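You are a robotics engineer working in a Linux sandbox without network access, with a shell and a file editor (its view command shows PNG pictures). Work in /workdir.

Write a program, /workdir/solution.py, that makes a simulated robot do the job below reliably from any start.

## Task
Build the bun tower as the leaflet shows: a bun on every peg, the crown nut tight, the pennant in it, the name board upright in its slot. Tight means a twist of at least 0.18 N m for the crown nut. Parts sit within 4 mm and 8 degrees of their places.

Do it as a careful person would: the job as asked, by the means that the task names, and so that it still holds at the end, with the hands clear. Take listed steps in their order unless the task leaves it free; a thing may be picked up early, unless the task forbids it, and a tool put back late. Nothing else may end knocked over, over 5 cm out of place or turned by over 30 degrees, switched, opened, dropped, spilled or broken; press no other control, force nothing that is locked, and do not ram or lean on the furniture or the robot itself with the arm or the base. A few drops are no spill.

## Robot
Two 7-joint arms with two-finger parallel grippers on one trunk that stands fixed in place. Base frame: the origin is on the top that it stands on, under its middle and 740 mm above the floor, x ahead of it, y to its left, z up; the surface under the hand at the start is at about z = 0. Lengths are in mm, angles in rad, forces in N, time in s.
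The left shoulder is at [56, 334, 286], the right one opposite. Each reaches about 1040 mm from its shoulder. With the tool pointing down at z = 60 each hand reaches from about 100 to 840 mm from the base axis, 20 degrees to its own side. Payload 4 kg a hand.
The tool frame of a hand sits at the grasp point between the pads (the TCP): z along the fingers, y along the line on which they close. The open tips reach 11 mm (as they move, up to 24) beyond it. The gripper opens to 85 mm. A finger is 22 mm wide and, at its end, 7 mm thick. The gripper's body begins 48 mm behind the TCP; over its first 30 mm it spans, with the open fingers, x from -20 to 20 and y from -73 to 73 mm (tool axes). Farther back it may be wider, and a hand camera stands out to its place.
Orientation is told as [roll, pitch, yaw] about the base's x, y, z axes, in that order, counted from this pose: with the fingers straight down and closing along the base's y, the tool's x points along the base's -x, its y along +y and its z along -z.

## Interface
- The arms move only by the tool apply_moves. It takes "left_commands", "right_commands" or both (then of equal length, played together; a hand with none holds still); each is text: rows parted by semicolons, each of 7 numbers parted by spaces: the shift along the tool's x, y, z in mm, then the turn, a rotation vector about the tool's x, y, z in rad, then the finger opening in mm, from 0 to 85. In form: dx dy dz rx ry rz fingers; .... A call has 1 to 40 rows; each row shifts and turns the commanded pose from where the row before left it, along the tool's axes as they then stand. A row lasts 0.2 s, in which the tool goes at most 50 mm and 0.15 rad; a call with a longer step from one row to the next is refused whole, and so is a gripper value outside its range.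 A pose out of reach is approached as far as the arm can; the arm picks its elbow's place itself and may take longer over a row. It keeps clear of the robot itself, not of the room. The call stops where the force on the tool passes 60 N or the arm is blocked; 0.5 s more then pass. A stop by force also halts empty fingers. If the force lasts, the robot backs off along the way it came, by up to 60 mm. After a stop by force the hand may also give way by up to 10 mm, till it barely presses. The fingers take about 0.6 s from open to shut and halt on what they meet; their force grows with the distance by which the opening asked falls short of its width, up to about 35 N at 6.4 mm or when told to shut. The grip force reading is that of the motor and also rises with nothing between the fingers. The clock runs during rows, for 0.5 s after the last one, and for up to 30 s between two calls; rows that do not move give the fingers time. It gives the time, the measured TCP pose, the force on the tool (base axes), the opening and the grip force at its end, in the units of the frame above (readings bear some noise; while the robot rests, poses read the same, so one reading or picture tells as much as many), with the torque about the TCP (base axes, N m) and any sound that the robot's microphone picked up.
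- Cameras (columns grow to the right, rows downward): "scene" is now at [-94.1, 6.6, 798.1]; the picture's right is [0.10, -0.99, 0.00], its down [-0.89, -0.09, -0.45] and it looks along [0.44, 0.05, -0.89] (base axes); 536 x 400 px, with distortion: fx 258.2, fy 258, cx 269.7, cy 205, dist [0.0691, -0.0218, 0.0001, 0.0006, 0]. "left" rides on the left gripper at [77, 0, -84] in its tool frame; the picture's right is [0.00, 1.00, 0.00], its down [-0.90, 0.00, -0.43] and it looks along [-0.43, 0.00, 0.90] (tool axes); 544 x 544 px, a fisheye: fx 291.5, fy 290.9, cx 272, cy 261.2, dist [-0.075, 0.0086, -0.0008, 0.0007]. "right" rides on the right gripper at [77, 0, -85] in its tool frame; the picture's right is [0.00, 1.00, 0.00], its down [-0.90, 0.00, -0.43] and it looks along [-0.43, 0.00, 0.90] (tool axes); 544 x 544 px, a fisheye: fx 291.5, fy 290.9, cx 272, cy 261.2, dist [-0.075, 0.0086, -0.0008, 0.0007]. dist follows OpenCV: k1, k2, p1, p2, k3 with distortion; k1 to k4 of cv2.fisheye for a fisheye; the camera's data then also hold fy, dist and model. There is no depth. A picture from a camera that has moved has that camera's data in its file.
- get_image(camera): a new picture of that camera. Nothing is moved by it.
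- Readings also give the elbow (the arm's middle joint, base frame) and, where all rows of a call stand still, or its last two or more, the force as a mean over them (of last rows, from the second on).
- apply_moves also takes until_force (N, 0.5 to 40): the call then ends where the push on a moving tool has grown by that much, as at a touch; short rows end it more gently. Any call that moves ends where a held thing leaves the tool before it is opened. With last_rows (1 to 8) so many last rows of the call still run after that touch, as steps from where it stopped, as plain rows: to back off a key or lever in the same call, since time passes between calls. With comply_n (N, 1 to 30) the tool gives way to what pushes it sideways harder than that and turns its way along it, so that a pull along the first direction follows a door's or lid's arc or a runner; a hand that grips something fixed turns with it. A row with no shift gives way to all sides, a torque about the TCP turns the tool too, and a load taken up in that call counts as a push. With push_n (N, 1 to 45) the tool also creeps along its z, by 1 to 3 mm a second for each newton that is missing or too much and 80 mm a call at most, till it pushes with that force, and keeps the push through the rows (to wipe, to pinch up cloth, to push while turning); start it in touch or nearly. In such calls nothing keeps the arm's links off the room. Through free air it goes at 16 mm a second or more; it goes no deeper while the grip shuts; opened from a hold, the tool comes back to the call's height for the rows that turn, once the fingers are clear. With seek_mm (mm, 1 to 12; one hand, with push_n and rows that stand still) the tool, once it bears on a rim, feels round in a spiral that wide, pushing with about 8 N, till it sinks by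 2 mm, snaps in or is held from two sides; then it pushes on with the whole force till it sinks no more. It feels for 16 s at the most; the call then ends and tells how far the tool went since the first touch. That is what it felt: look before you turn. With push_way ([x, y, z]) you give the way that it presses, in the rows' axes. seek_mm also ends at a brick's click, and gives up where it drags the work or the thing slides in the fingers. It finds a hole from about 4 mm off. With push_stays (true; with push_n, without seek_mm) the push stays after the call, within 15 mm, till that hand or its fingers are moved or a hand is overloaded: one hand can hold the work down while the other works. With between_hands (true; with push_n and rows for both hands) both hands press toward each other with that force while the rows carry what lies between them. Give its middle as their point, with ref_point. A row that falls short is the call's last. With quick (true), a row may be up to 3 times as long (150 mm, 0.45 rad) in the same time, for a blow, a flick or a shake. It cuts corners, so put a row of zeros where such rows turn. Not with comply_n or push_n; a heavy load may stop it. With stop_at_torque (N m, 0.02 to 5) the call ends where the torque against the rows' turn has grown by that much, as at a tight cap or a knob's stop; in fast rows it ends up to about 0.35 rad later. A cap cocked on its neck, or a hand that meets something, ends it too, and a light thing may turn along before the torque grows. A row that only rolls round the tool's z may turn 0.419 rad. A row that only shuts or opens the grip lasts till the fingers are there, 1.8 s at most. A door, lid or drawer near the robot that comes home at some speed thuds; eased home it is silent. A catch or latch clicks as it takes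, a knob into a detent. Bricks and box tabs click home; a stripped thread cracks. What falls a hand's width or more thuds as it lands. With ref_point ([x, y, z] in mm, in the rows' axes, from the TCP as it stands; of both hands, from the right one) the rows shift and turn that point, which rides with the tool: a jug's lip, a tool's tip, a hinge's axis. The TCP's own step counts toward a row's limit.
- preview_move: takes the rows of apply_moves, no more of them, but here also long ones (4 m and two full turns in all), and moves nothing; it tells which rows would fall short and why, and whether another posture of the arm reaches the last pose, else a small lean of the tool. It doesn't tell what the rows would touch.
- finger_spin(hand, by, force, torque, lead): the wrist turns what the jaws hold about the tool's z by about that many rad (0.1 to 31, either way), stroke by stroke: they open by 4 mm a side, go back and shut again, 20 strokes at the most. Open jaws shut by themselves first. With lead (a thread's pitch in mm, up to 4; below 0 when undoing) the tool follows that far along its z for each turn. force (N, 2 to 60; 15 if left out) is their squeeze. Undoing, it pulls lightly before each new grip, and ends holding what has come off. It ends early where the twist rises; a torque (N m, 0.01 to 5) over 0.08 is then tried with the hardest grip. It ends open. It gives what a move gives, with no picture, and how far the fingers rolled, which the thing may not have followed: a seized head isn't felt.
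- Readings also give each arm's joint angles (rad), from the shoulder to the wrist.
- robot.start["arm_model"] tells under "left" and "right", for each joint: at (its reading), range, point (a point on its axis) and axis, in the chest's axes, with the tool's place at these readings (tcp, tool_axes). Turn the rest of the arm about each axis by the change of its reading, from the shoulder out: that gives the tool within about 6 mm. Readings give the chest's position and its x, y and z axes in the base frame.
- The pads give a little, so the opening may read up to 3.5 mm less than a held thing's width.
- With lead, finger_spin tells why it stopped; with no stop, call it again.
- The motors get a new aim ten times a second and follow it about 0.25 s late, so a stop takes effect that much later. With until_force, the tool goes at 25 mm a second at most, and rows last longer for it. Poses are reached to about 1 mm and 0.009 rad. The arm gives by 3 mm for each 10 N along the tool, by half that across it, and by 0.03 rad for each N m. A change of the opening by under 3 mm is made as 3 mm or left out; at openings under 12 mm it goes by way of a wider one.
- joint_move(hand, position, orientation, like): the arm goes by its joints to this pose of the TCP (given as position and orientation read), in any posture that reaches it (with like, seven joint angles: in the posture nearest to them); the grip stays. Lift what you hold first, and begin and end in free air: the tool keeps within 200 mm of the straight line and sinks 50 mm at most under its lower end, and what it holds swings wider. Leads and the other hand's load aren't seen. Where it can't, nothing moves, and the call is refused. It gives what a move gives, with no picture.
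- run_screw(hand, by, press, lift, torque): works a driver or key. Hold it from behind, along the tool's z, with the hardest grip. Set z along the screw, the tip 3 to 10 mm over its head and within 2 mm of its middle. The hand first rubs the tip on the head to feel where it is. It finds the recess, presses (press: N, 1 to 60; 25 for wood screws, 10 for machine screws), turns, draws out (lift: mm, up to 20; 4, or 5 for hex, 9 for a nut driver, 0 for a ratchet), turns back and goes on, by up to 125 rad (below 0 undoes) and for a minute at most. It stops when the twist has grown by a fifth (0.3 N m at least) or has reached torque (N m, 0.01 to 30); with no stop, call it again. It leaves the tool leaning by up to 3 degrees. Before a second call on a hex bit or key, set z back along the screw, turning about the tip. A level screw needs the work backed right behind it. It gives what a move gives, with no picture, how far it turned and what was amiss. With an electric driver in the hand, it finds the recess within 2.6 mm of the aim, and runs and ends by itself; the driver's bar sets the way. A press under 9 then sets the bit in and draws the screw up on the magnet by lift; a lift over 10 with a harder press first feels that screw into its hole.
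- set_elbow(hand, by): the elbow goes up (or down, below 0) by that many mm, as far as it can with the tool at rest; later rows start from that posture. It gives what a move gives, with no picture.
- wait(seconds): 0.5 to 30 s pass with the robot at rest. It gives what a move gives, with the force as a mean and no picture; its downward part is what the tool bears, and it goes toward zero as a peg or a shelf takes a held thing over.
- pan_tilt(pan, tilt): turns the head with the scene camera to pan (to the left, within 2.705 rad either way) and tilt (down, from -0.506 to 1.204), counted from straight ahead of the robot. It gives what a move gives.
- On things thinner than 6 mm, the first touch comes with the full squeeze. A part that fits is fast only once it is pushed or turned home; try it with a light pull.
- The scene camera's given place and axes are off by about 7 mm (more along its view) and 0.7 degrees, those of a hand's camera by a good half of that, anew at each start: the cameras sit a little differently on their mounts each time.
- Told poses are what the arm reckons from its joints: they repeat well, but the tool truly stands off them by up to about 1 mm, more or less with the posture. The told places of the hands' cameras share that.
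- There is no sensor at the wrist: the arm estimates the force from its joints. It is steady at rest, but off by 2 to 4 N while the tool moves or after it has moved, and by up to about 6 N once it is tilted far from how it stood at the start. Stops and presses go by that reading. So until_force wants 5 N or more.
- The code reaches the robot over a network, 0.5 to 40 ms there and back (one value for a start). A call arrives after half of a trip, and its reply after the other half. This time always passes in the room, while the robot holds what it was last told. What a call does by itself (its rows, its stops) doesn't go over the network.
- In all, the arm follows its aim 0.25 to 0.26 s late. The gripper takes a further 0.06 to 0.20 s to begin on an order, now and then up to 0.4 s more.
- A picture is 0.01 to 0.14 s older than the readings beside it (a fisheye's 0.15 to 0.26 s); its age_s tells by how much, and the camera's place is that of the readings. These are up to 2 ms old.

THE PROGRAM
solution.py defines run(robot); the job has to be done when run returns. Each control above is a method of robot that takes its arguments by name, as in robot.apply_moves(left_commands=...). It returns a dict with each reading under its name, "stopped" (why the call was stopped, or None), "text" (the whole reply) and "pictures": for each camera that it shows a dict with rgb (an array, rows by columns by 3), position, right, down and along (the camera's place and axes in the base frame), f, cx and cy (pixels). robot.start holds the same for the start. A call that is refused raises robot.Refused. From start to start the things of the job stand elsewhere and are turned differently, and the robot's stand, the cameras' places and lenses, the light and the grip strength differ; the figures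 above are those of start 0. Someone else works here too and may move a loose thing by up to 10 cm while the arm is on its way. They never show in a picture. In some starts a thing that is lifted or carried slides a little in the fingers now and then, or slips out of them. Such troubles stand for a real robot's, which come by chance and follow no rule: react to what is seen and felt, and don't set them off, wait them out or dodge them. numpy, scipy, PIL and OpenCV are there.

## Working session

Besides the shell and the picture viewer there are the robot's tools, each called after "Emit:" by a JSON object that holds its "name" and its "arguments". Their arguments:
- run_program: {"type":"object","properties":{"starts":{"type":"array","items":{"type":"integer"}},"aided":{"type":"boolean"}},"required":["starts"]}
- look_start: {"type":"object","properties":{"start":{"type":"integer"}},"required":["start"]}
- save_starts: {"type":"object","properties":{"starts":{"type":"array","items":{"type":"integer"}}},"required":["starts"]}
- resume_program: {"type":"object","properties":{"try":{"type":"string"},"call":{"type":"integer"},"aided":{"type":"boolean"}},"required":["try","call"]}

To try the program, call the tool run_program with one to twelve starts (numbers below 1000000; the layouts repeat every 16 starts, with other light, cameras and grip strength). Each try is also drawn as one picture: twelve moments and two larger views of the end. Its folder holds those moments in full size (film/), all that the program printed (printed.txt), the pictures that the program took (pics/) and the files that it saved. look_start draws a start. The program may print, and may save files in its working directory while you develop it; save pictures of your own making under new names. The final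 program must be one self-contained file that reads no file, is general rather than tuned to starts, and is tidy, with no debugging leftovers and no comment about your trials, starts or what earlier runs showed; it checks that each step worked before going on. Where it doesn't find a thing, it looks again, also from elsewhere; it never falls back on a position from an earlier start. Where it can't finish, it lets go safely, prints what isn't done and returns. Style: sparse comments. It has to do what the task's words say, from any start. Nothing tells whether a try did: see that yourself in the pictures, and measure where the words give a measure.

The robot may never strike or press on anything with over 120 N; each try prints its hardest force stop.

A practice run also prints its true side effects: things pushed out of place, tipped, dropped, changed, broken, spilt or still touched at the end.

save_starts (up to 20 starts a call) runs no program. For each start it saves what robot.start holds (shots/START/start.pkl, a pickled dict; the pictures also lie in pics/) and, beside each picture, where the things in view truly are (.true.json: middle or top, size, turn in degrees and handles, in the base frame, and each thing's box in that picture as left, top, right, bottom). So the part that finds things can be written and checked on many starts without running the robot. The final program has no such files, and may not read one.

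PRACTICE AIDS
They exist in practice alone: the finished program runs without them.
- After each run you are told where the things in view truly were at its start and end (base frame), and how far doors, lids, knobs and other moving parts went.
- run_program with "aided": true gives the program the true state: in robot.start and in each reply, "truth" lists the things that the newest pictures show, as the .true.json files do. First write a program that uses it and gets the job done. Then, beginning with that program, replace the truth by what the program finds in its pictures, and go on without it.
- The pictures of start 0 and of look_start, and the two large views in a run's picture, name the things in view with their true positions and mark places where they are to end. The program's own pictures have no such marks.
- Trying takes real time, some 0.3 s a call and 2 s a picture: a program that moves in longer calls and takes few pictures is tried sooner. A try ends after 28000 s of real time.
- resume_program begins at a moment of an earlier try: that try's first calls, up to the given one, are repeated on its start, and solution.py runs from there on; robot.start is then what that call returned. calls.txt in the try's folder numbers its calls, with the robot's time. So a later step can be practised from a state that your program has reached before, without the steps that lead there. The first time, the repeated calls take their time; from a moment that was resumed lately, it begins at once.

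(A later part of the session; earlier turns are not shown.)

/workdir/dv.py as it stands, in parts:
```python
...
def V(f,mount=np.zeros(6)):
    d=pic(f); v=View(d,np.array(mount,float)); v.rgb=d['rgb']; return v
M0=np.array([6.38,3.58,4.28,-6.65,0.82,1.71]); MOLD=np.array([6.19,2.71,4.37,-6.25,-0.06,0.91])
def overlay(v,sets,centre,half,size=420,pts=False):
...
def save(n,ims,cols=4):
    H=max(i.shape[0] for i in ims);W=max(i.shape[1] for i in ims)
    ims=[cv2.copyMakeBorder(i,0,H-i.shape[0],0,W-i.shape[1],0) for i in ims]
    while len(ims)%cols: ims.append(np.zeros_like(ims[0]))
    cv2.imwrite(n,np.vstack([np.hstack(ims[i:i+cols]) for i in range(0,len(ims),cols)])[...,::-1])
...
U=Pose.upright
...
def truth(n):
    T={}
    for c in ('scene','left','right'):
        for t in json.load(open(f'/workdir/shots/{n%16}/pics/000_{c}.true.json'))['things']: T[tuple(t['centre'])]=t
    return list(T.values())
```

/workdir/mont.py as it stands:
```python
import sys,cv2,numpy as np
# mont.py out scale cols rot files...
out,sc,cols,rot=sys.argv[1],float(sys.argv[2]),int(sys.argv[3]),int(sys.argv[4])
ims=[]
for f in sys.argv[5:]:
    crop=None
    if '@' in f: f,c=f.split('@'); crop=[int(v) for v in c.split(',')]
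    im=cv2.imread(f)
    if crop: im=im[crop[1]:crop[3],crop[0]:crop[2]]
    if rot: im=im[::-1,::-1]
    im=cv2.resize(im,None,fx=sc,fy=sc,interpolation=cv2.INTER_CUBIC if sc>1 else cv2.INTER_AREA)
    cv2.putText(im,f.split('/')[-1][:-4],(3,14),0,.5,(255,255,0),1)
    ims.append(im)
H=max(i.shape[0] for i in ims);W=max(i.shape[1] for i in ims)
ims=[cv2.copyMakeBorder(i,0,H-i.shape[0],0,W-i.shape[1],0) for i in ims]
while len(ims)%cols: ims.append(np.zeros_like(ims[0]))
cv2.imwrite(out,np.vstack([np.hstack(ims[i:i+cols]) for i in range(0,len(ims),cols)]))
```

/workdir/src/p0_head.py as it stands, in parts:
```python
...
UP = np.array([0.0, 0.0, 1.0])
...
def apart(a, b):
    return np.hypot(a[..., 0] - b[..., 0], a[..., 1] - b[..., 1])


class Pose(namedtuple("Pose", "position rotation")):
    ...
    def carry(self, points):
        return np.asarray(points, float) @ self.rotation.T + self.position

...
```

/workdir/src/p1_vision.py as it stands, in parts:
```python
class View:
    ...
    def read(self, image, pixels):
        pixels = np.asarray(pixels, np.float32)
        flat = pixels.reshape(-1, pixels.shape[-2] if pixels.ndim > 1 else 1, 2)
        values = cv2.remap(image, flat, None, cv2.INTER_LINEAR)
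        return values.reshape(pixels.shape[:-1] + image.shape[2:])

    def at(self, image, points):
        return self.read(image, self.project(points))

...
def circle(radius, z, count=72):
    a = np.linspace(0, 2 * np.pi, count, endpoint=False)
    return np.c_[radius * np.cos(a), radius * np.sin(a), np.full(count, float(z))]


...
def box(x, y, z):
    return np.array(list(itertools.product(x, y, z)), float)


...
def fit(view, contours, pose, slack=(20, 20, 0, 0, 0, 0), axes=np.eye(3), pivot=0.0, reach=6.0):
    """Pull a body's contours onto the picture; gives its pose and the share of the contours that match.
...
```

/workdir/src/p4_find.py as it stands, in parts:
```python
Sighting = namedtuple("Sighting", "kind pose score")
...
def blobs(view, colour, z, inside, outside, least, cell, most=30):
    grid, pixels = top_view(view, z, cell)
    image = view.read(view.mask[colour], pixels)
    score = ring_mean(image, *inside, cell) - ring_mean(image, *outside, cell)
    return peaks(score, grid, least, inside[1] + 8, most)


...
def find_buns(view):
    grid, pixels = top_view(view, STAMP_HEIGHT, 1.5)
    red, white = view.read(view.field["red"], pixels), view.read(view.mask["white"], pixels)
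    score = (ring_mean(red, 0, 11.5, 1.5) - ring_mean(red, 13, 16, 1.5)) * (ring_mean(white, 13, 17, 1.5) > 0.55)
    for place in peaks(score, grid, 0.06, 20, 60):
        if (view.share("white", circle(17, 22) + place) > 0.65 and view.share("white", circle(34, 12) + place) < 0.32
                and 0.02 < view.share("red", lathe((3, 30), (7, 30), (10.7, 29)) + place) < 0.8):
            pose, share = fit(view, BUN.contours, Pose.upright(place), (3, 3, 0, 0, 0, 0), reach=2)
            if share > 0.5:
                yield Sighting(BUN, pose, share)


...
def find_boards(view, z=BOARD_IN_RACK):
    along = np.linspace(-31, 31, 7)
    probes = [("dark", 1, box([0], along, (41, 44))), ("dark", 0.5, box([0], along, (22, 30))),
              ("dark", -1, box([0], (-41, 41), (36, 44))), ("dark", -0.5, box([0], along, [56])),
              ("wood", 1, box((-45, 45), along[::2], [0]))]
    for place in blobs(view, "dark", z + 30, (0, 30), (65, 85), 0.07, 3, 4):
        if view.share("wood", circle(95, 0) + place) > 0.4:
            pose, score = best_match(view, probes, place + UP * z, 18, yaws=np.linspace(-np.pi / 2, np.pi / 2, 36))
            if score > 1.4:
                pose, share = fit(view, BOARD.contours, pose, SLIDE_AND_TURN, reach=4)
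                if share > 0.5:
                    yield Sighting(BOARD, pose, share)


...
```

View /workdir/start0/pics/000_scene.png

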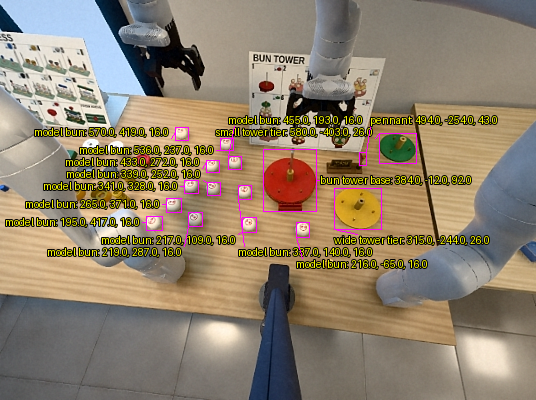

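```bash
cd /workdir && nproc && ls runs runs/014_start15 runs/014_start15/pics && python3 t12.py && python3 mont.py v/a.png 0.75 4 0 $(for n in 0 1 2 3 4 5 6 7 8 9 10 11 12 13 14 15; do echo shots/$n/pics/000_scene.png; done)
```

```text
2
runs:
002_start1
003_start0
004_start0
005_start0
006_start0
007_start0
008_start0
009_start0
010_start0
011_start0
012_start0
013_start0
014_start15
014_start3
014_start6
014_start9

runs/014_start15:
calls.txt
film
film.png
log.txt
pics
printed.txt
solution.py

runs/014_start15/pics:
000_left.json
000_left.png
000_right.json
000_right.png
000_scene.json
000_scene.png
005_left.json
005_left.png
007_left.json
007_left.png
010_left.json
010_left.png
012_left.json
012_left.png
016_right.json
016_right.png
019_right.json
019_right.png
022_right.json
022_right.png
024_right.json
024_right.png
027_right.json
027_right.png
3 buns seen [2 7 5 7 7 5 6 5 7 7 6 6] false []
   base ([195.0, -65.0], -84.0) 15_r(205.1,-66.1,5.6|0.74)
   wide tier ([271.0, -305.0], -87.0) 00_l(271.9,-304.9,48.0|0.56) 00_r(269.6,-307.0,-41.8|0.63) 05_l(270.0,-306.0,-42.3|0.84) 07_l(271.1,-305.4,47.0|0.95) 15_r(271.0,-306.1,48.3|0.94) 17_r(270.0,-307.0,47.4|0.99) 20_r(268.8,-305.7,-42.3|0.99) 22_r(269.0,-305.2,-40.9|0.83) 25_r(268.2,-306.0,-42.1|0.67)
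   small tier ([471.0, -399.0], -85.0) 00_r(470.7,-402.9,5.1|0.71) 15_r(470.8,-400.3,5.9|0.78) 17_r(470.3,-401.2,3.6|0.49) 20_r(469.5,-399.4,5.3|1.00) 22_r(469.3,-399.6,4.6|0.99)
   crown nut  00_l(233.9,532.4,0.0|0.56) 00_r(280.1,-453.8,0.0|0.82) 12_l(182.5,1132.7,0.0|0.60) 20_r(279.3,-452.6,0.0|0.89) 22_r(278.3,-451.9,0.0|0.63) 25_r(279.2,-450.7,0.0|0.87)
   pennant ([437.0, -305.0], -3.0) 00_l(418.4,-304.9,-7.4|0.62) 00_r(417.7,-305.8,-0.7|0.76) 05_l(418.4,-304.3,-3.7|0.73) 15_r(418.9,-306.6,3.6|0.88) 17_r(416.6,-306.7,1.3|0.81) 20_r(416.7,-304.1,-5.2|0.63)
   name board  
15 buns seen [1 2 6 6 3 7 6 3 3 5 1 7] false [('07_l', array([ 463., -188.])), ('07_l', array([245., -73.]))]
   base ([273.0, -572.0], -90.0) 24_r(282.1,-571.8,-0.2|0.36) 27_r(282.8,-571.9,-0.3|0.81)
   wide tier ([43.0, -778.0], 4.0) 24_r(39.9,-780.0,-41.5|0.73) 27_r(42.0,-778.6,48.9|0.96)
   small tier ([291.0, -926.0], -16.0) 00_r(291.1,-928.5,-45.7|0.77) 24_r(288.6,-929.5,-45.8|0.91) 27_r(290.4,-927.7,-46.2|0.90)
   crown nut  
   pennant ([290.0, -807.0], 16.0) 00_r(270.8,-815.5,18.6|0.85) 24_r(268.8,-814.5,16.7|0.81) 27_r(270.7,-814.6,19.1|0.86)
   name board  00_r(249.4,-751.2,16.6|1.00) 24_r(246.8,-749.6,16.4|1.00)
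9 buns seen [4 6 2 4 6 5 7 4 6 4 5 6] false []
   base ([374.0, -291.0], -94.0) 00_l(384.7,-292.2,-3.5|0.83) 00_r(383.0,-290.6,-3.4|0.94) 05_l(383.4,-293.5,-3.5|0.71) 16_r(384.6,-293.5,-3.6|0.88) 22_r(383.6,-292.1,-3.1|0.83)
   wide tier ([83.0, -549.0], 47.0) 00_r(81.8,-549.2,0.7|0.62) 22_r(82.5,-549.3,-0.4|0.48) 24_r(78.3,-547.8,4.1|0.75) 27_r(79.8,-548.4,1.8|0.91)
   small tier ([464.0, -673.0], -155.0) 00_r(463.6,-674.1,-64.5|0.97) 22_r(463.5,-673.6,-63.4|0.72) 24_r(462.8,-673.5,-64.3|0.85) 27_r(463.4,-672.6,-64.5|0.99)
   crown nut  00_r(334.8,-726.4,0.0|0.75) 24_r(333.5,-726.1,0.0|0.77)
   pennant ([369.0, -533.0], -25.0) 00_l(351.2,-528.1,-23.3|0.71) 22_r(350.0,-526.8,-23.0|0.85)
   name board  16_r(379.9,-468.7,-24.4|1.00) 24_r(376.1,-460.6,-24.8|1.00)
6 buns seen [4 5 4 7 5 6 7 3 7 7 4 7] false []
   base ([382.0, -3.0], -95.0) 00_l(391.5,-5.4,-5.7|0.94) 00_r(392.4,-4.8,-4.3|0.78) 05_l(391.3,-5.2,-5.0|0.57) 15_r(392.8,-4.9,-4.9|0.80) 20_r(392.2,-4.4,-5.2|0.56)
   wide tier ([167.0, -204.0], -93.0) 00_l(166.1,-204.7,-48.3|0.85) 00_r(167.6,-204.6,42.0|0.49) 05_l(164.5,-204.6,-49.7|0.72) 07_l(165.5,-203.8,45.8|0.91) 15_r(167.8,-204.1,42.0|0.99) 17_r(166.1,-204.8,-46.8|0.87) 20_r(166.8,-205.1,42.0|0.98) 22_r(166.1,-203.0,-47.0|0.95) 25_r(165.2,-206.7,42.6|0.53)
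   small tier ([323.0, -404.0], 153.0) 00_r(323.9,-406.2,2.3|0.93) 15_r(324.0,-406.1,3.4|0.96) 17_r(323.1,-406.5,3.3|0.93) 20_r(323.2,-405.3,3.1|0.98) 22_r(322.8,-403.9,2.7|1.00) 25_r(321.8,-404.7,2.8|0.84)
   crown nut  17_r(289.4,-255.7,0.0|0.79) 20_r(290.4,-254.8,0.0|0.69)
   pennant ([475.0, -282.0], -11.0) 00_r(457.4,-280.2,-9.4|0.93) 05_l(455.3,-278.9,-10.9|0.79) 15_r(458.0,-280.1,-9.9|0.88) 17_r(456.8,-280.5,-8.4|0.94) 20_r(456.8,-278.8,-13.1|0.76)
   name board  00_r(443.6,47.2,53.8|0.58) 22_r(544.2,-934.5,-90.7|0.63)
{'bun': 0.11, 'wide tier': 0.02, 'small tier': 0.02, 'crown nut': 0.09, 'pennant': 0.06, 'name board': 0.05, 'base': 0.02}
```

View /workdir/v/a.png

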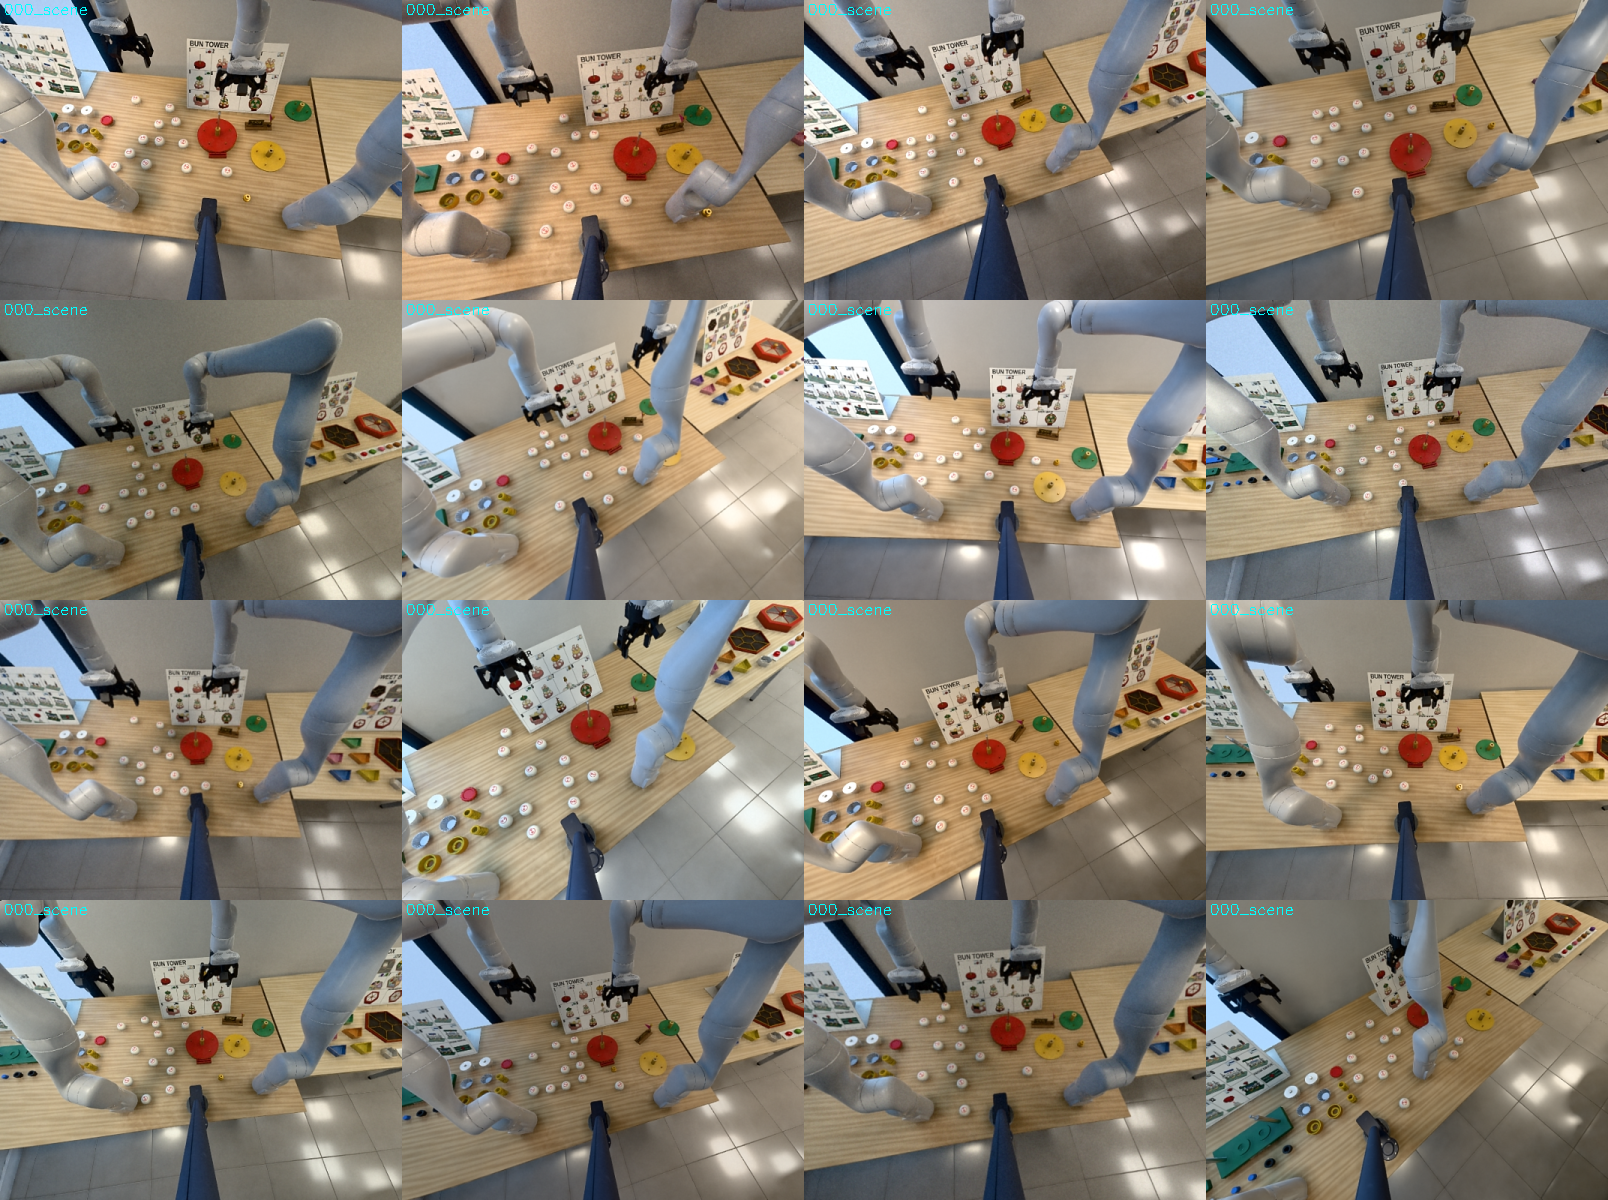

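```bash
cd /workdir && python3 mont.py v/b.png 0.8 3 1 runs/014_start15/pics/0{00,22,24,27}_right.png runs/014_start15/pics/0{07,10}_left.png && python3 - <<'E'
from dv import *
for n in range(16):
    T=truth(n)
    print(n,' '.join(f"{t['name'].split()[0][:3]}({t['centre'][0]:.0f},{t['centre'][1]:.0f})" for t in sorted(T,key=lambda t:t['name']) if 'model' not in t['name']), '| buns',' '.join(f"{t['centre'][0]:.0f},{t['centre'][1]:.0f}" for t in sorted(T,key=lambda t:t['centre'][1]) if 'model' in t['name']))
E
```

```text
0 bun(384,-12) pen(494,-254) sma(580,-403) wid(315,-244) | buns 216,-65 217,109 337,140 455,193 536,237 339,252 433,272 219,287 341,328 265,371 195,417 570,419
1 bun(303,-227) pen(445,-479) sma(477,-587) wid(265,-438) | buns 128,-146 454,-77 197,-40 464,5 311,37 575,49 144,71 393,101 229,116 73,160 431,202 299,278
2 bun(317,-116) pen(500,-345) sma(327,-490) wid(334,-316) | buns 186,33 463,35 262,104 452,114 365,119 120,169 390,238 301,243 582,252 211,294 400,333 323,344
3 bun(195,-65) pen(437,-305) sma(471,-399) wid(271,-305) | buns 425,-105 400,8 354,118 231,138 489,152 61,172 208,227 380,261 465,263 458,338 216,339 326,343
4 bun(369,-50) pen(552,-278) sma(552,-391) wid(249,-285) | buns 164,-48 168,53 319,104 455,128 186,175 310,207 406,220 498,245 166,256 631,280 328,301 271,390
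5 bun(335,-268) pen(354,-508) sma(410,-611) wid(108,-504) | buns 251,-422 123,-251 301,-124 31,-121 181,-86 439,-62 328,-31 435,21 509,27 338,79 108,84 431,113
6 bun(382,-3) pen(475,-282) sma(323,-404) wid(167,-204) | buns 302,-150 145,-36 222,87 490,141 386,154 486,224 336,256 215,258 572,298 309,336 194,404 329,453
7 bun(293,-106) pen(523,-325) sma(447,-476) wid(355,-315) | buns 476,-158 109,21 437,30 361,46 201,53 280,78 312,156 53,195 531,217 243,235 463,321 188,350
8 bun(353,-28) pen(434,-283) sma(482,-415) wid(258,-252) | buns 125,-52 112,55 200,100 467,107 315,122 535,175 131,186 364,194 193,273 278,275 591,331 318,366
9 bun(374,-291) pen(369,-533) sma(464,-673) wid(83,-549) | buns 174,-164 305,-106 213,-71 434,-60 126,-44 343,33 580,41 494,87 211,116 120,128 348,180 215,194
10 bun(368,-92) pen(515,-318) sma(489,-465) wid(248,-292) | buns 147,-14 220,37 123,87 384,105 530,182 213,196 94,200 412,212 582,264 151,290 315,319 452,336
11 bun(365,-80) pen(447,-329) sma(336,-474) wid(304,-276) | buns 167,-4 243,74 379,88 218,147 468,224 282,224 539,229 316,298 400,314 210,345 557,400 336,430
12 bun(311,-61) pen(467,-318) sma(396,-438) wid(295,-255) | buns 463,22 302,116 188,117 89,125 422,183 491,194 247,210 60,241 529,259 329,307 159,332 497,393
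13 bun(382,-78) pen(485,-376) sma(482,-526) wid(253,-343) | buns 152,-129 226,56 304,62 482,82 380,96 200,145 292,146 462,194 637,199 197,223 200,306 405,321
14 bun(409,-69) pen(464,-314) sma(463,-420) wid(315,-270) | buns 188,-138 282,80 37,153 453,164 156,166 351,178 234,214 610,261 527,282 363,285 209,343 513,367
15 bun(273,-572) pen(290,-807) sma(291,-926) wid(43,-778) | buns 36,-579 4,-498 164,-404 307,-389 443,-318 315,-310 205,-264 456,-200 170,-177 5,-156 341,-122 236,-83
```

View /workdir/v/b.png

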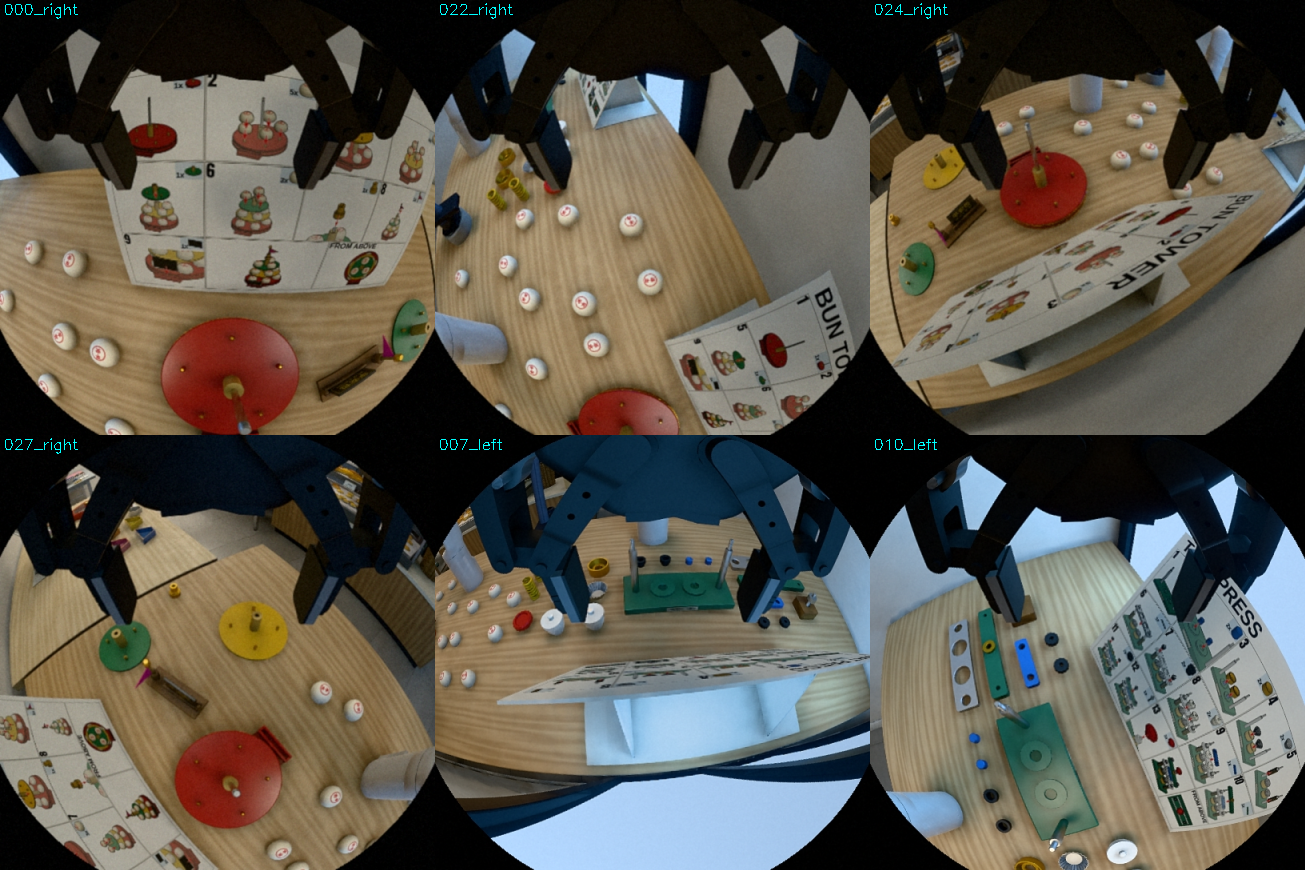

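```bash
cd /workdir && cat > t13.py <<'E'
from dv import *
MS={(3,'left'):[3.1,4.5,3.9,0,3.9,-10.6],(3,'right'):[-.5,-3.1,1.8,1.1,2.3,4],(15,'right'):[.4,3,3.9,-3.7,.6,2.9],(9,'left'):[1,-.2,-17.7,.2,-3.4,3.3],(9,'right'):[1.8,-2.4,2.6,2.4,-3.7,7.6],(6,'left'):[.8,1,-6.8,-.3,-1.5,-5.4],(6,'right'):[7.4,3.5,1.9,-3.5,2.7,-2]}
ims=[]
for n,p,y,fs in ((3,(417,-305),-3,('00_right','15_right','17_right','20_right')),(6,(457,-280),-10,('00_right','15_right','17_right','20_right')),(15,(270,-815),17,('00_right','24_right','27_right')),(9,(350,-527),-24,('16_right',))):
    P=U((*p,6),np.radians(y))@U((0,67,0))
    for f in fs:
        v=V(f'runs/014_start{n}/pics/0{f}',MS[n,'right'])
        ims.append(overlay(v,[],P.position+UP*20,90,300))
        pose,share=fit(v,BOARD.contours,P,SLIDE_AND_TURN,reach=4)
        along=np.linspace(-31,31,7)
        print(n,f,'light',[round(float(v.at(v.light,P.carry(box([0],along,[z]))).mean()),2) for z in (43,35,25)],'fit',pose.position-P.position,round(share,2),len(blobs(v,'dark',36,(0,30),(65,85),.07,3,40)))
save('v/a.png',ims)
E
python3 t13.py
```

```text
3 00_right light [0.45, 0.46, 0.47] fit [-2.3  4.1  0. ] 0.53 21
3 15_right light [0.29, 0.26, 0.2] fit [ 0.6 -0.1  0. ] 0.95 20
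3 17_right light [0.29, 0.26, 0.2] fit [-2.  -0.1  0. ] 0.95 14
3 20_right light [0.25, 0.22, 0.22] fit [0.4 1.2 0. ] 0.6 18
6 00_right light [0.36, 0.27, 0.22] fit [ 3.  -0.1  0. ] 0.87 19
6 15_right light [0.23, 0.25, 0.15] fit [2.6 0.2 0. ] 0.96 24
6 17_right light [0.43, 0.33, 0.25] fit [4.8 6.6 0. ] 0.74 17
6 20_right light [0.21, 0.2, 0.18] fit [0.9 0.9 0. ] 0.5 16
15 00_right light [0.3, 0.25, 0.22] fit [-1.  -0.3  0. ] 1.0 21
15 24_right light [0.18, 0.26, 0.14] fit [-3.6  1.3  0. ] 1.0 17
15 27_right light [0.72, 0.61, 0.38] fit [2.3 7.5 0. ] 0.84 17
9 16_right light [0.24, 0.29, 0.16] fit [ 2.7 -3.   0. ] 1.0 24
```

View /workdir/v/a.png

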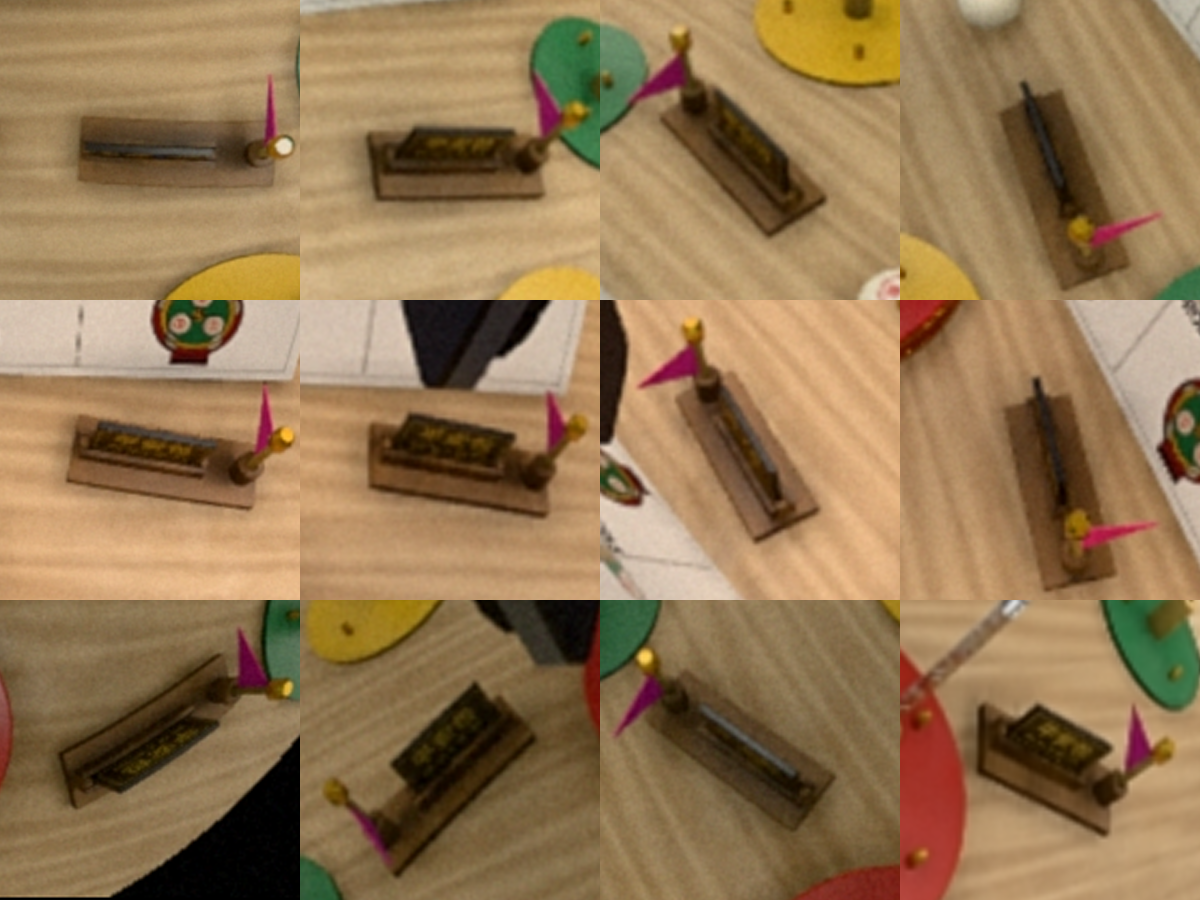

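```bash
cd /workdir && python3 - <<'E'
s=open('src/p4_find.py').read()
s=s.replace('''    for place in blobs(view, "dark", z + 30, (0, 30), (65, 85), 0.07, 3, 4):
        if view.share("wood", circle(95, 0) + place) > 0.4:
''','''    for place in blobs(view, "dark", z + 30, (0, 30), (65, 85), 0.07, 3):
        if view.share("wood", circle(60, 0) + place) > 0.45:
''')
s=s.replace("if share > 0.5:\n                    yield Sighting(BOARD","if share > 0.7:\n                    yield Sighting(BOARD")
open('src/p4_find.py','w').write(s)
E
python3 t12.py | grep -E "board|^\{"; ls runs/012_start0/pics runs/013_start0/pics | grep png | tr '\n' ' '; python3 mont.py v/a.png 0.7 4 1 $(ls runs/013_start0/pics/*right.png | tail -8)
```

```text
   name board  00_r(579.4,-457.3,-83.0|0.72) 05_l(419.8,-208.4,-9.7|0.75) 07_l(431.3,-235.1,15.2|0.71) 12_l(457.8,723.7,6.7|0.80) 15_r(421.1,-237.9,-2.6|0.91) 15_r(31.5,-5.5,-4.5|0.89) 15_r(108.1,-70.1,5.1|0.89) 17_r(418.5,-238.2,-2.9|0.95) 20_r(714.3,-468.1,-82.5|0.81) 20_r(538.4,-489.7,-82.9|0.85) 20_r(294.5,-519.5,-83.1|0.88) 22_r(721.6,-493.6,-83.5|0.83) 22_r(506.7,-519.5,-83.2|0.79) 22_r(604.1,-507.9,-83.0|0.78) 22_r(409.7,-927.3,65.0|0.73) 22_r(373.5,-535.8,-82.8|0.76) 22_r(275.6,-547.5,-83.0|0.71) 25_r(486.6,-916.5,66.9|0.74) 25_r(502.1,-509.8,-84.4|0.77) 25_r(387.1,-523.4,-83.4|0.88) 25_r(364.7,-526.1,-83.5|0.84)
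   name board  00_r(249.4,-751.2,16.6|1.00) 16_r(38.6,-6.3,-4.3|0.85) 24_r(246.8,-749.6,16.4|1.00) 27_r(180.9,-572.4,-0.6|0.92)
   name board  00_l(283.0,-270.6,-2.5|0.88) 00_r(378.6,-462.9,-24.2|0.96) 00_r(243.4,-721.1,91.0|0.80) 00_r(367.2,-718.0,-88.2|0.77) 00_r(158.4,-723.2,-88.4|0.83) 16_r(379.9,-468.7,-24.4|1.00) 16_r(33.4,-3.6,-5.3|0.85) 16_r(552.9,-120.8,-14.1|0.71) 19_r(297.9,-260.6,-2.7|0.76) 22_r(286.1,-296.0,-4.4|0.92) 22_r(375.5,-456.3,-22.7|0.87) 24_r(376.1,-460.6,-24.8|1.00) 24_r(295.3,-310.9,-3.7|0.75) 24_r(350.1,-737.5,91.4|0.79) 24_r(604.7,-730.4,91.5|0.81) 24_r(699.4,-727.8,-88.3|0.84) 27_r(645.5,-723.1,-88.0|0.71) 27_r(532.8,-726.4,-88.1|0.75) 27_r(394.9,-730.3,-88.3|0.76) 27_r(210.9,-735.5,-88.3|0.85) 27_r(293.8,-733.2,-88.4|0.81)
   name board  00_l(469.0,-214.6,-10.9|0.93) 05_l(469.2,-214.2,-10.2|0.84) 05_l(291.0,14.3,-4.4|0.84) 15_r(471.2,-213.7,-11.1|0.96) 15_r(38.7,2.2,-4.1|0.78) 15_r(287.9,6.4,-4.8|0.96) 17_r(307.2,7.2,-4.3|0.74) 17_r(476.7,-188.8,-9.0|0.75) 20_r(292.4,-25.9,-6.5|0.80) 20_r(630.4,-486.1,-91.8|0.83) 20_r(493.7,-480.5,-92.2|0.84) 20_r(265.2,-471.5,-92.2|0.92) 22_r(674.3,-511.5,87.5|0.88) 22_r(557.9,-506.6,87.4|0.79) 22_r(428.6,-501.3,87.7|0.77) 25_r(150.0,-486.6,-92.3|0.85) 25_r(464.6,-499.9,-92.3|0.83)
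{'bun': 0.12, 'wide tier': 0.02, 'small tier': 0.02, 'crown nut': 0.09, 'pennant': 0.06, 'name board': 0.15, 'base': 0.02}
167_right.png 169_scene.png 171_scene.png 173_scene.png 175_scene.png 177_scene.png 179_scene.png 167_right.png 170_right.png 174_right.png 177_right.png 180_right.png 184_right.png 189_right.png 192_right.png 195_right.png 198_right.png 201_right.png 205_right.png 209_right.png 212_right.png 216_right.png 220_right.png 223_right.png 226_right.png 229_right.png 233_right.png 
```

View /workdir/v/a.png

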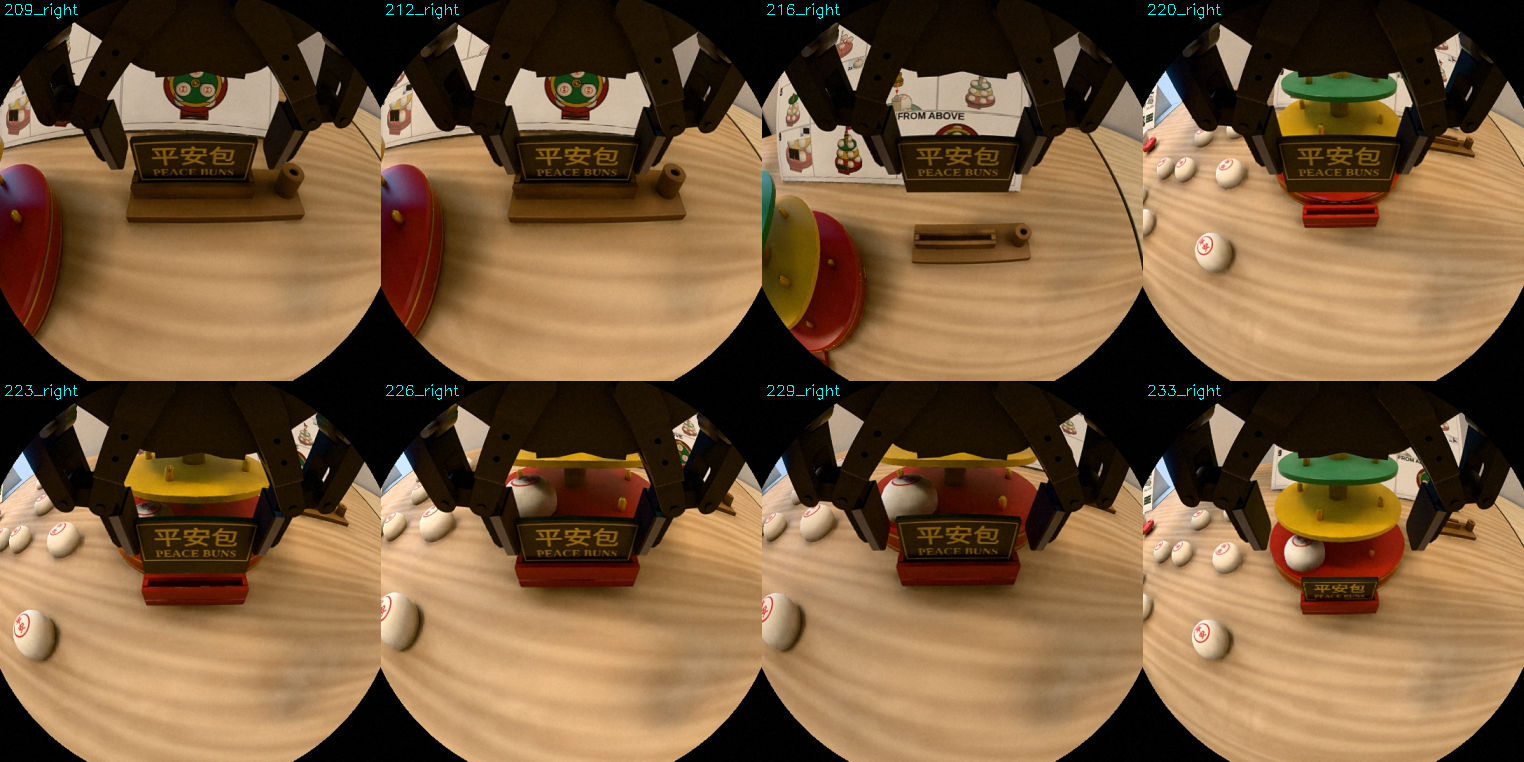

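```bash
cd /workdir && cat > t13.py <<'E'
from dv import *
MS={(3,'left'):[3.1,4.5,3.9,0,3.9,-10.6],(3,'right'):[-.5,-3.1,1.8,1.1,2.3,4],(15,'right'):[.4,3,3.9,-3.7,.6,2.9],(9,'left'):[1,-.2,-17.7,.2,-3.4,3.3],(9,'right'):[1.8,-2.4,2.6,2.4,-3.7,7.6],(6,'left'):[.8,1,-6.8,-.3,-1.5,-5.4],(6,'right'):[7.4,3.5,1.9,-3.5,2.7,-2]}
TR={3:(420,-238),15:(248,-751),9:(378,-463),6:(470,-214),0:(474,-187)}
rows=[]
for n in (3,15,9,6,0):
    fs=sorted(glob.glob(f'runs/014_start{n}/pics/*t.png')) if n else [f'runs/013_start0/pics/{k}_right.png' for k in (201,205,209)]
    for f in fs:
        v=V(f,MS.get((n,f[:-4].split('_')[-1]),np.zeros(6)) if n else M0)
        for s in find_boards(v):
            side=np.sign((v.position-s.pose.position)@s.pose.rotation[:,0])
            P=s.pose.carry(box([2*side],np.linspace(-24,24,17),np.linspace(22,37,6)))
            ok=apart(s.pose.position,np.array(TR[n]))<12
            g,l,r=v.at(v.field['gold'],P),v.at(v.light,P),v.at(v.field['red'],P)
            rows.append((ok,f'{n}:{f.split("/")[-1][1:5]} s{s.score:.2f} g{g.mean():.2f} l{l.mean():.2f} r{r.mean():.2f}',g.mean(),r.mean()))
print('TRUE',' | '.join(r[1] for r in rows if r[0]))
print('FALSE',' | '.join(r[1] for r in sorted((r for r in rows if not r[0]),key=lambda r:-r[2])[:8]))
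E
python3 t13.py
```

```text
TRUE 3:07_l s0.71 g0.59 l0.22 r0.21 | 3:15_r s0.91 g0.89 l0.25 r0.16 | 3:17_r s0.95 g0.93 l0.25 r0.18 | 15:00_r s1.00 g0.90 l0.25 r0.10 | 15:24_r s1.00 g0.84 l0.21 r0.09 | 9:00_r s0.96 g0.67 l0.30 r0.12 | 9:16_r s1.00 g0.81 l0.25 r0.12 | 9:22_r s0.87 g0.13 l0.26 r0.08 | 9:24_r s1.00 g0.87 l0.23 r0.14 | 6:00_l s0.93 g0.83 l0.26 r0.16 | 6:05_l s0.84 g0.69 l0.25 r0.16 | 6:15_r s0.96 g0.89 l0.22 r0.15 | 0:05_r s0.80 g0.86 l0.29 r0.18
FALSE 3:22_r s0.73 g0.86 l0.48 r0.36 | 6:17_r s0.75 g0.57 l0.23 r0.20 | 3:05_l s0.75 g0.44 l0.27 r0.17 | 3:20_r s0.85 g0.40 l0.33 r0.11 | 3:25_r s0.74 g0.35 l0.38 r-0.67 | 9:27_r s0.76 g0.31 l0.42 r0.11 | 6:20_r s0.84 g0.28 l0.28 r0.11 | 9:27_r s0.75 g0.27 l0.43 r0.10
```

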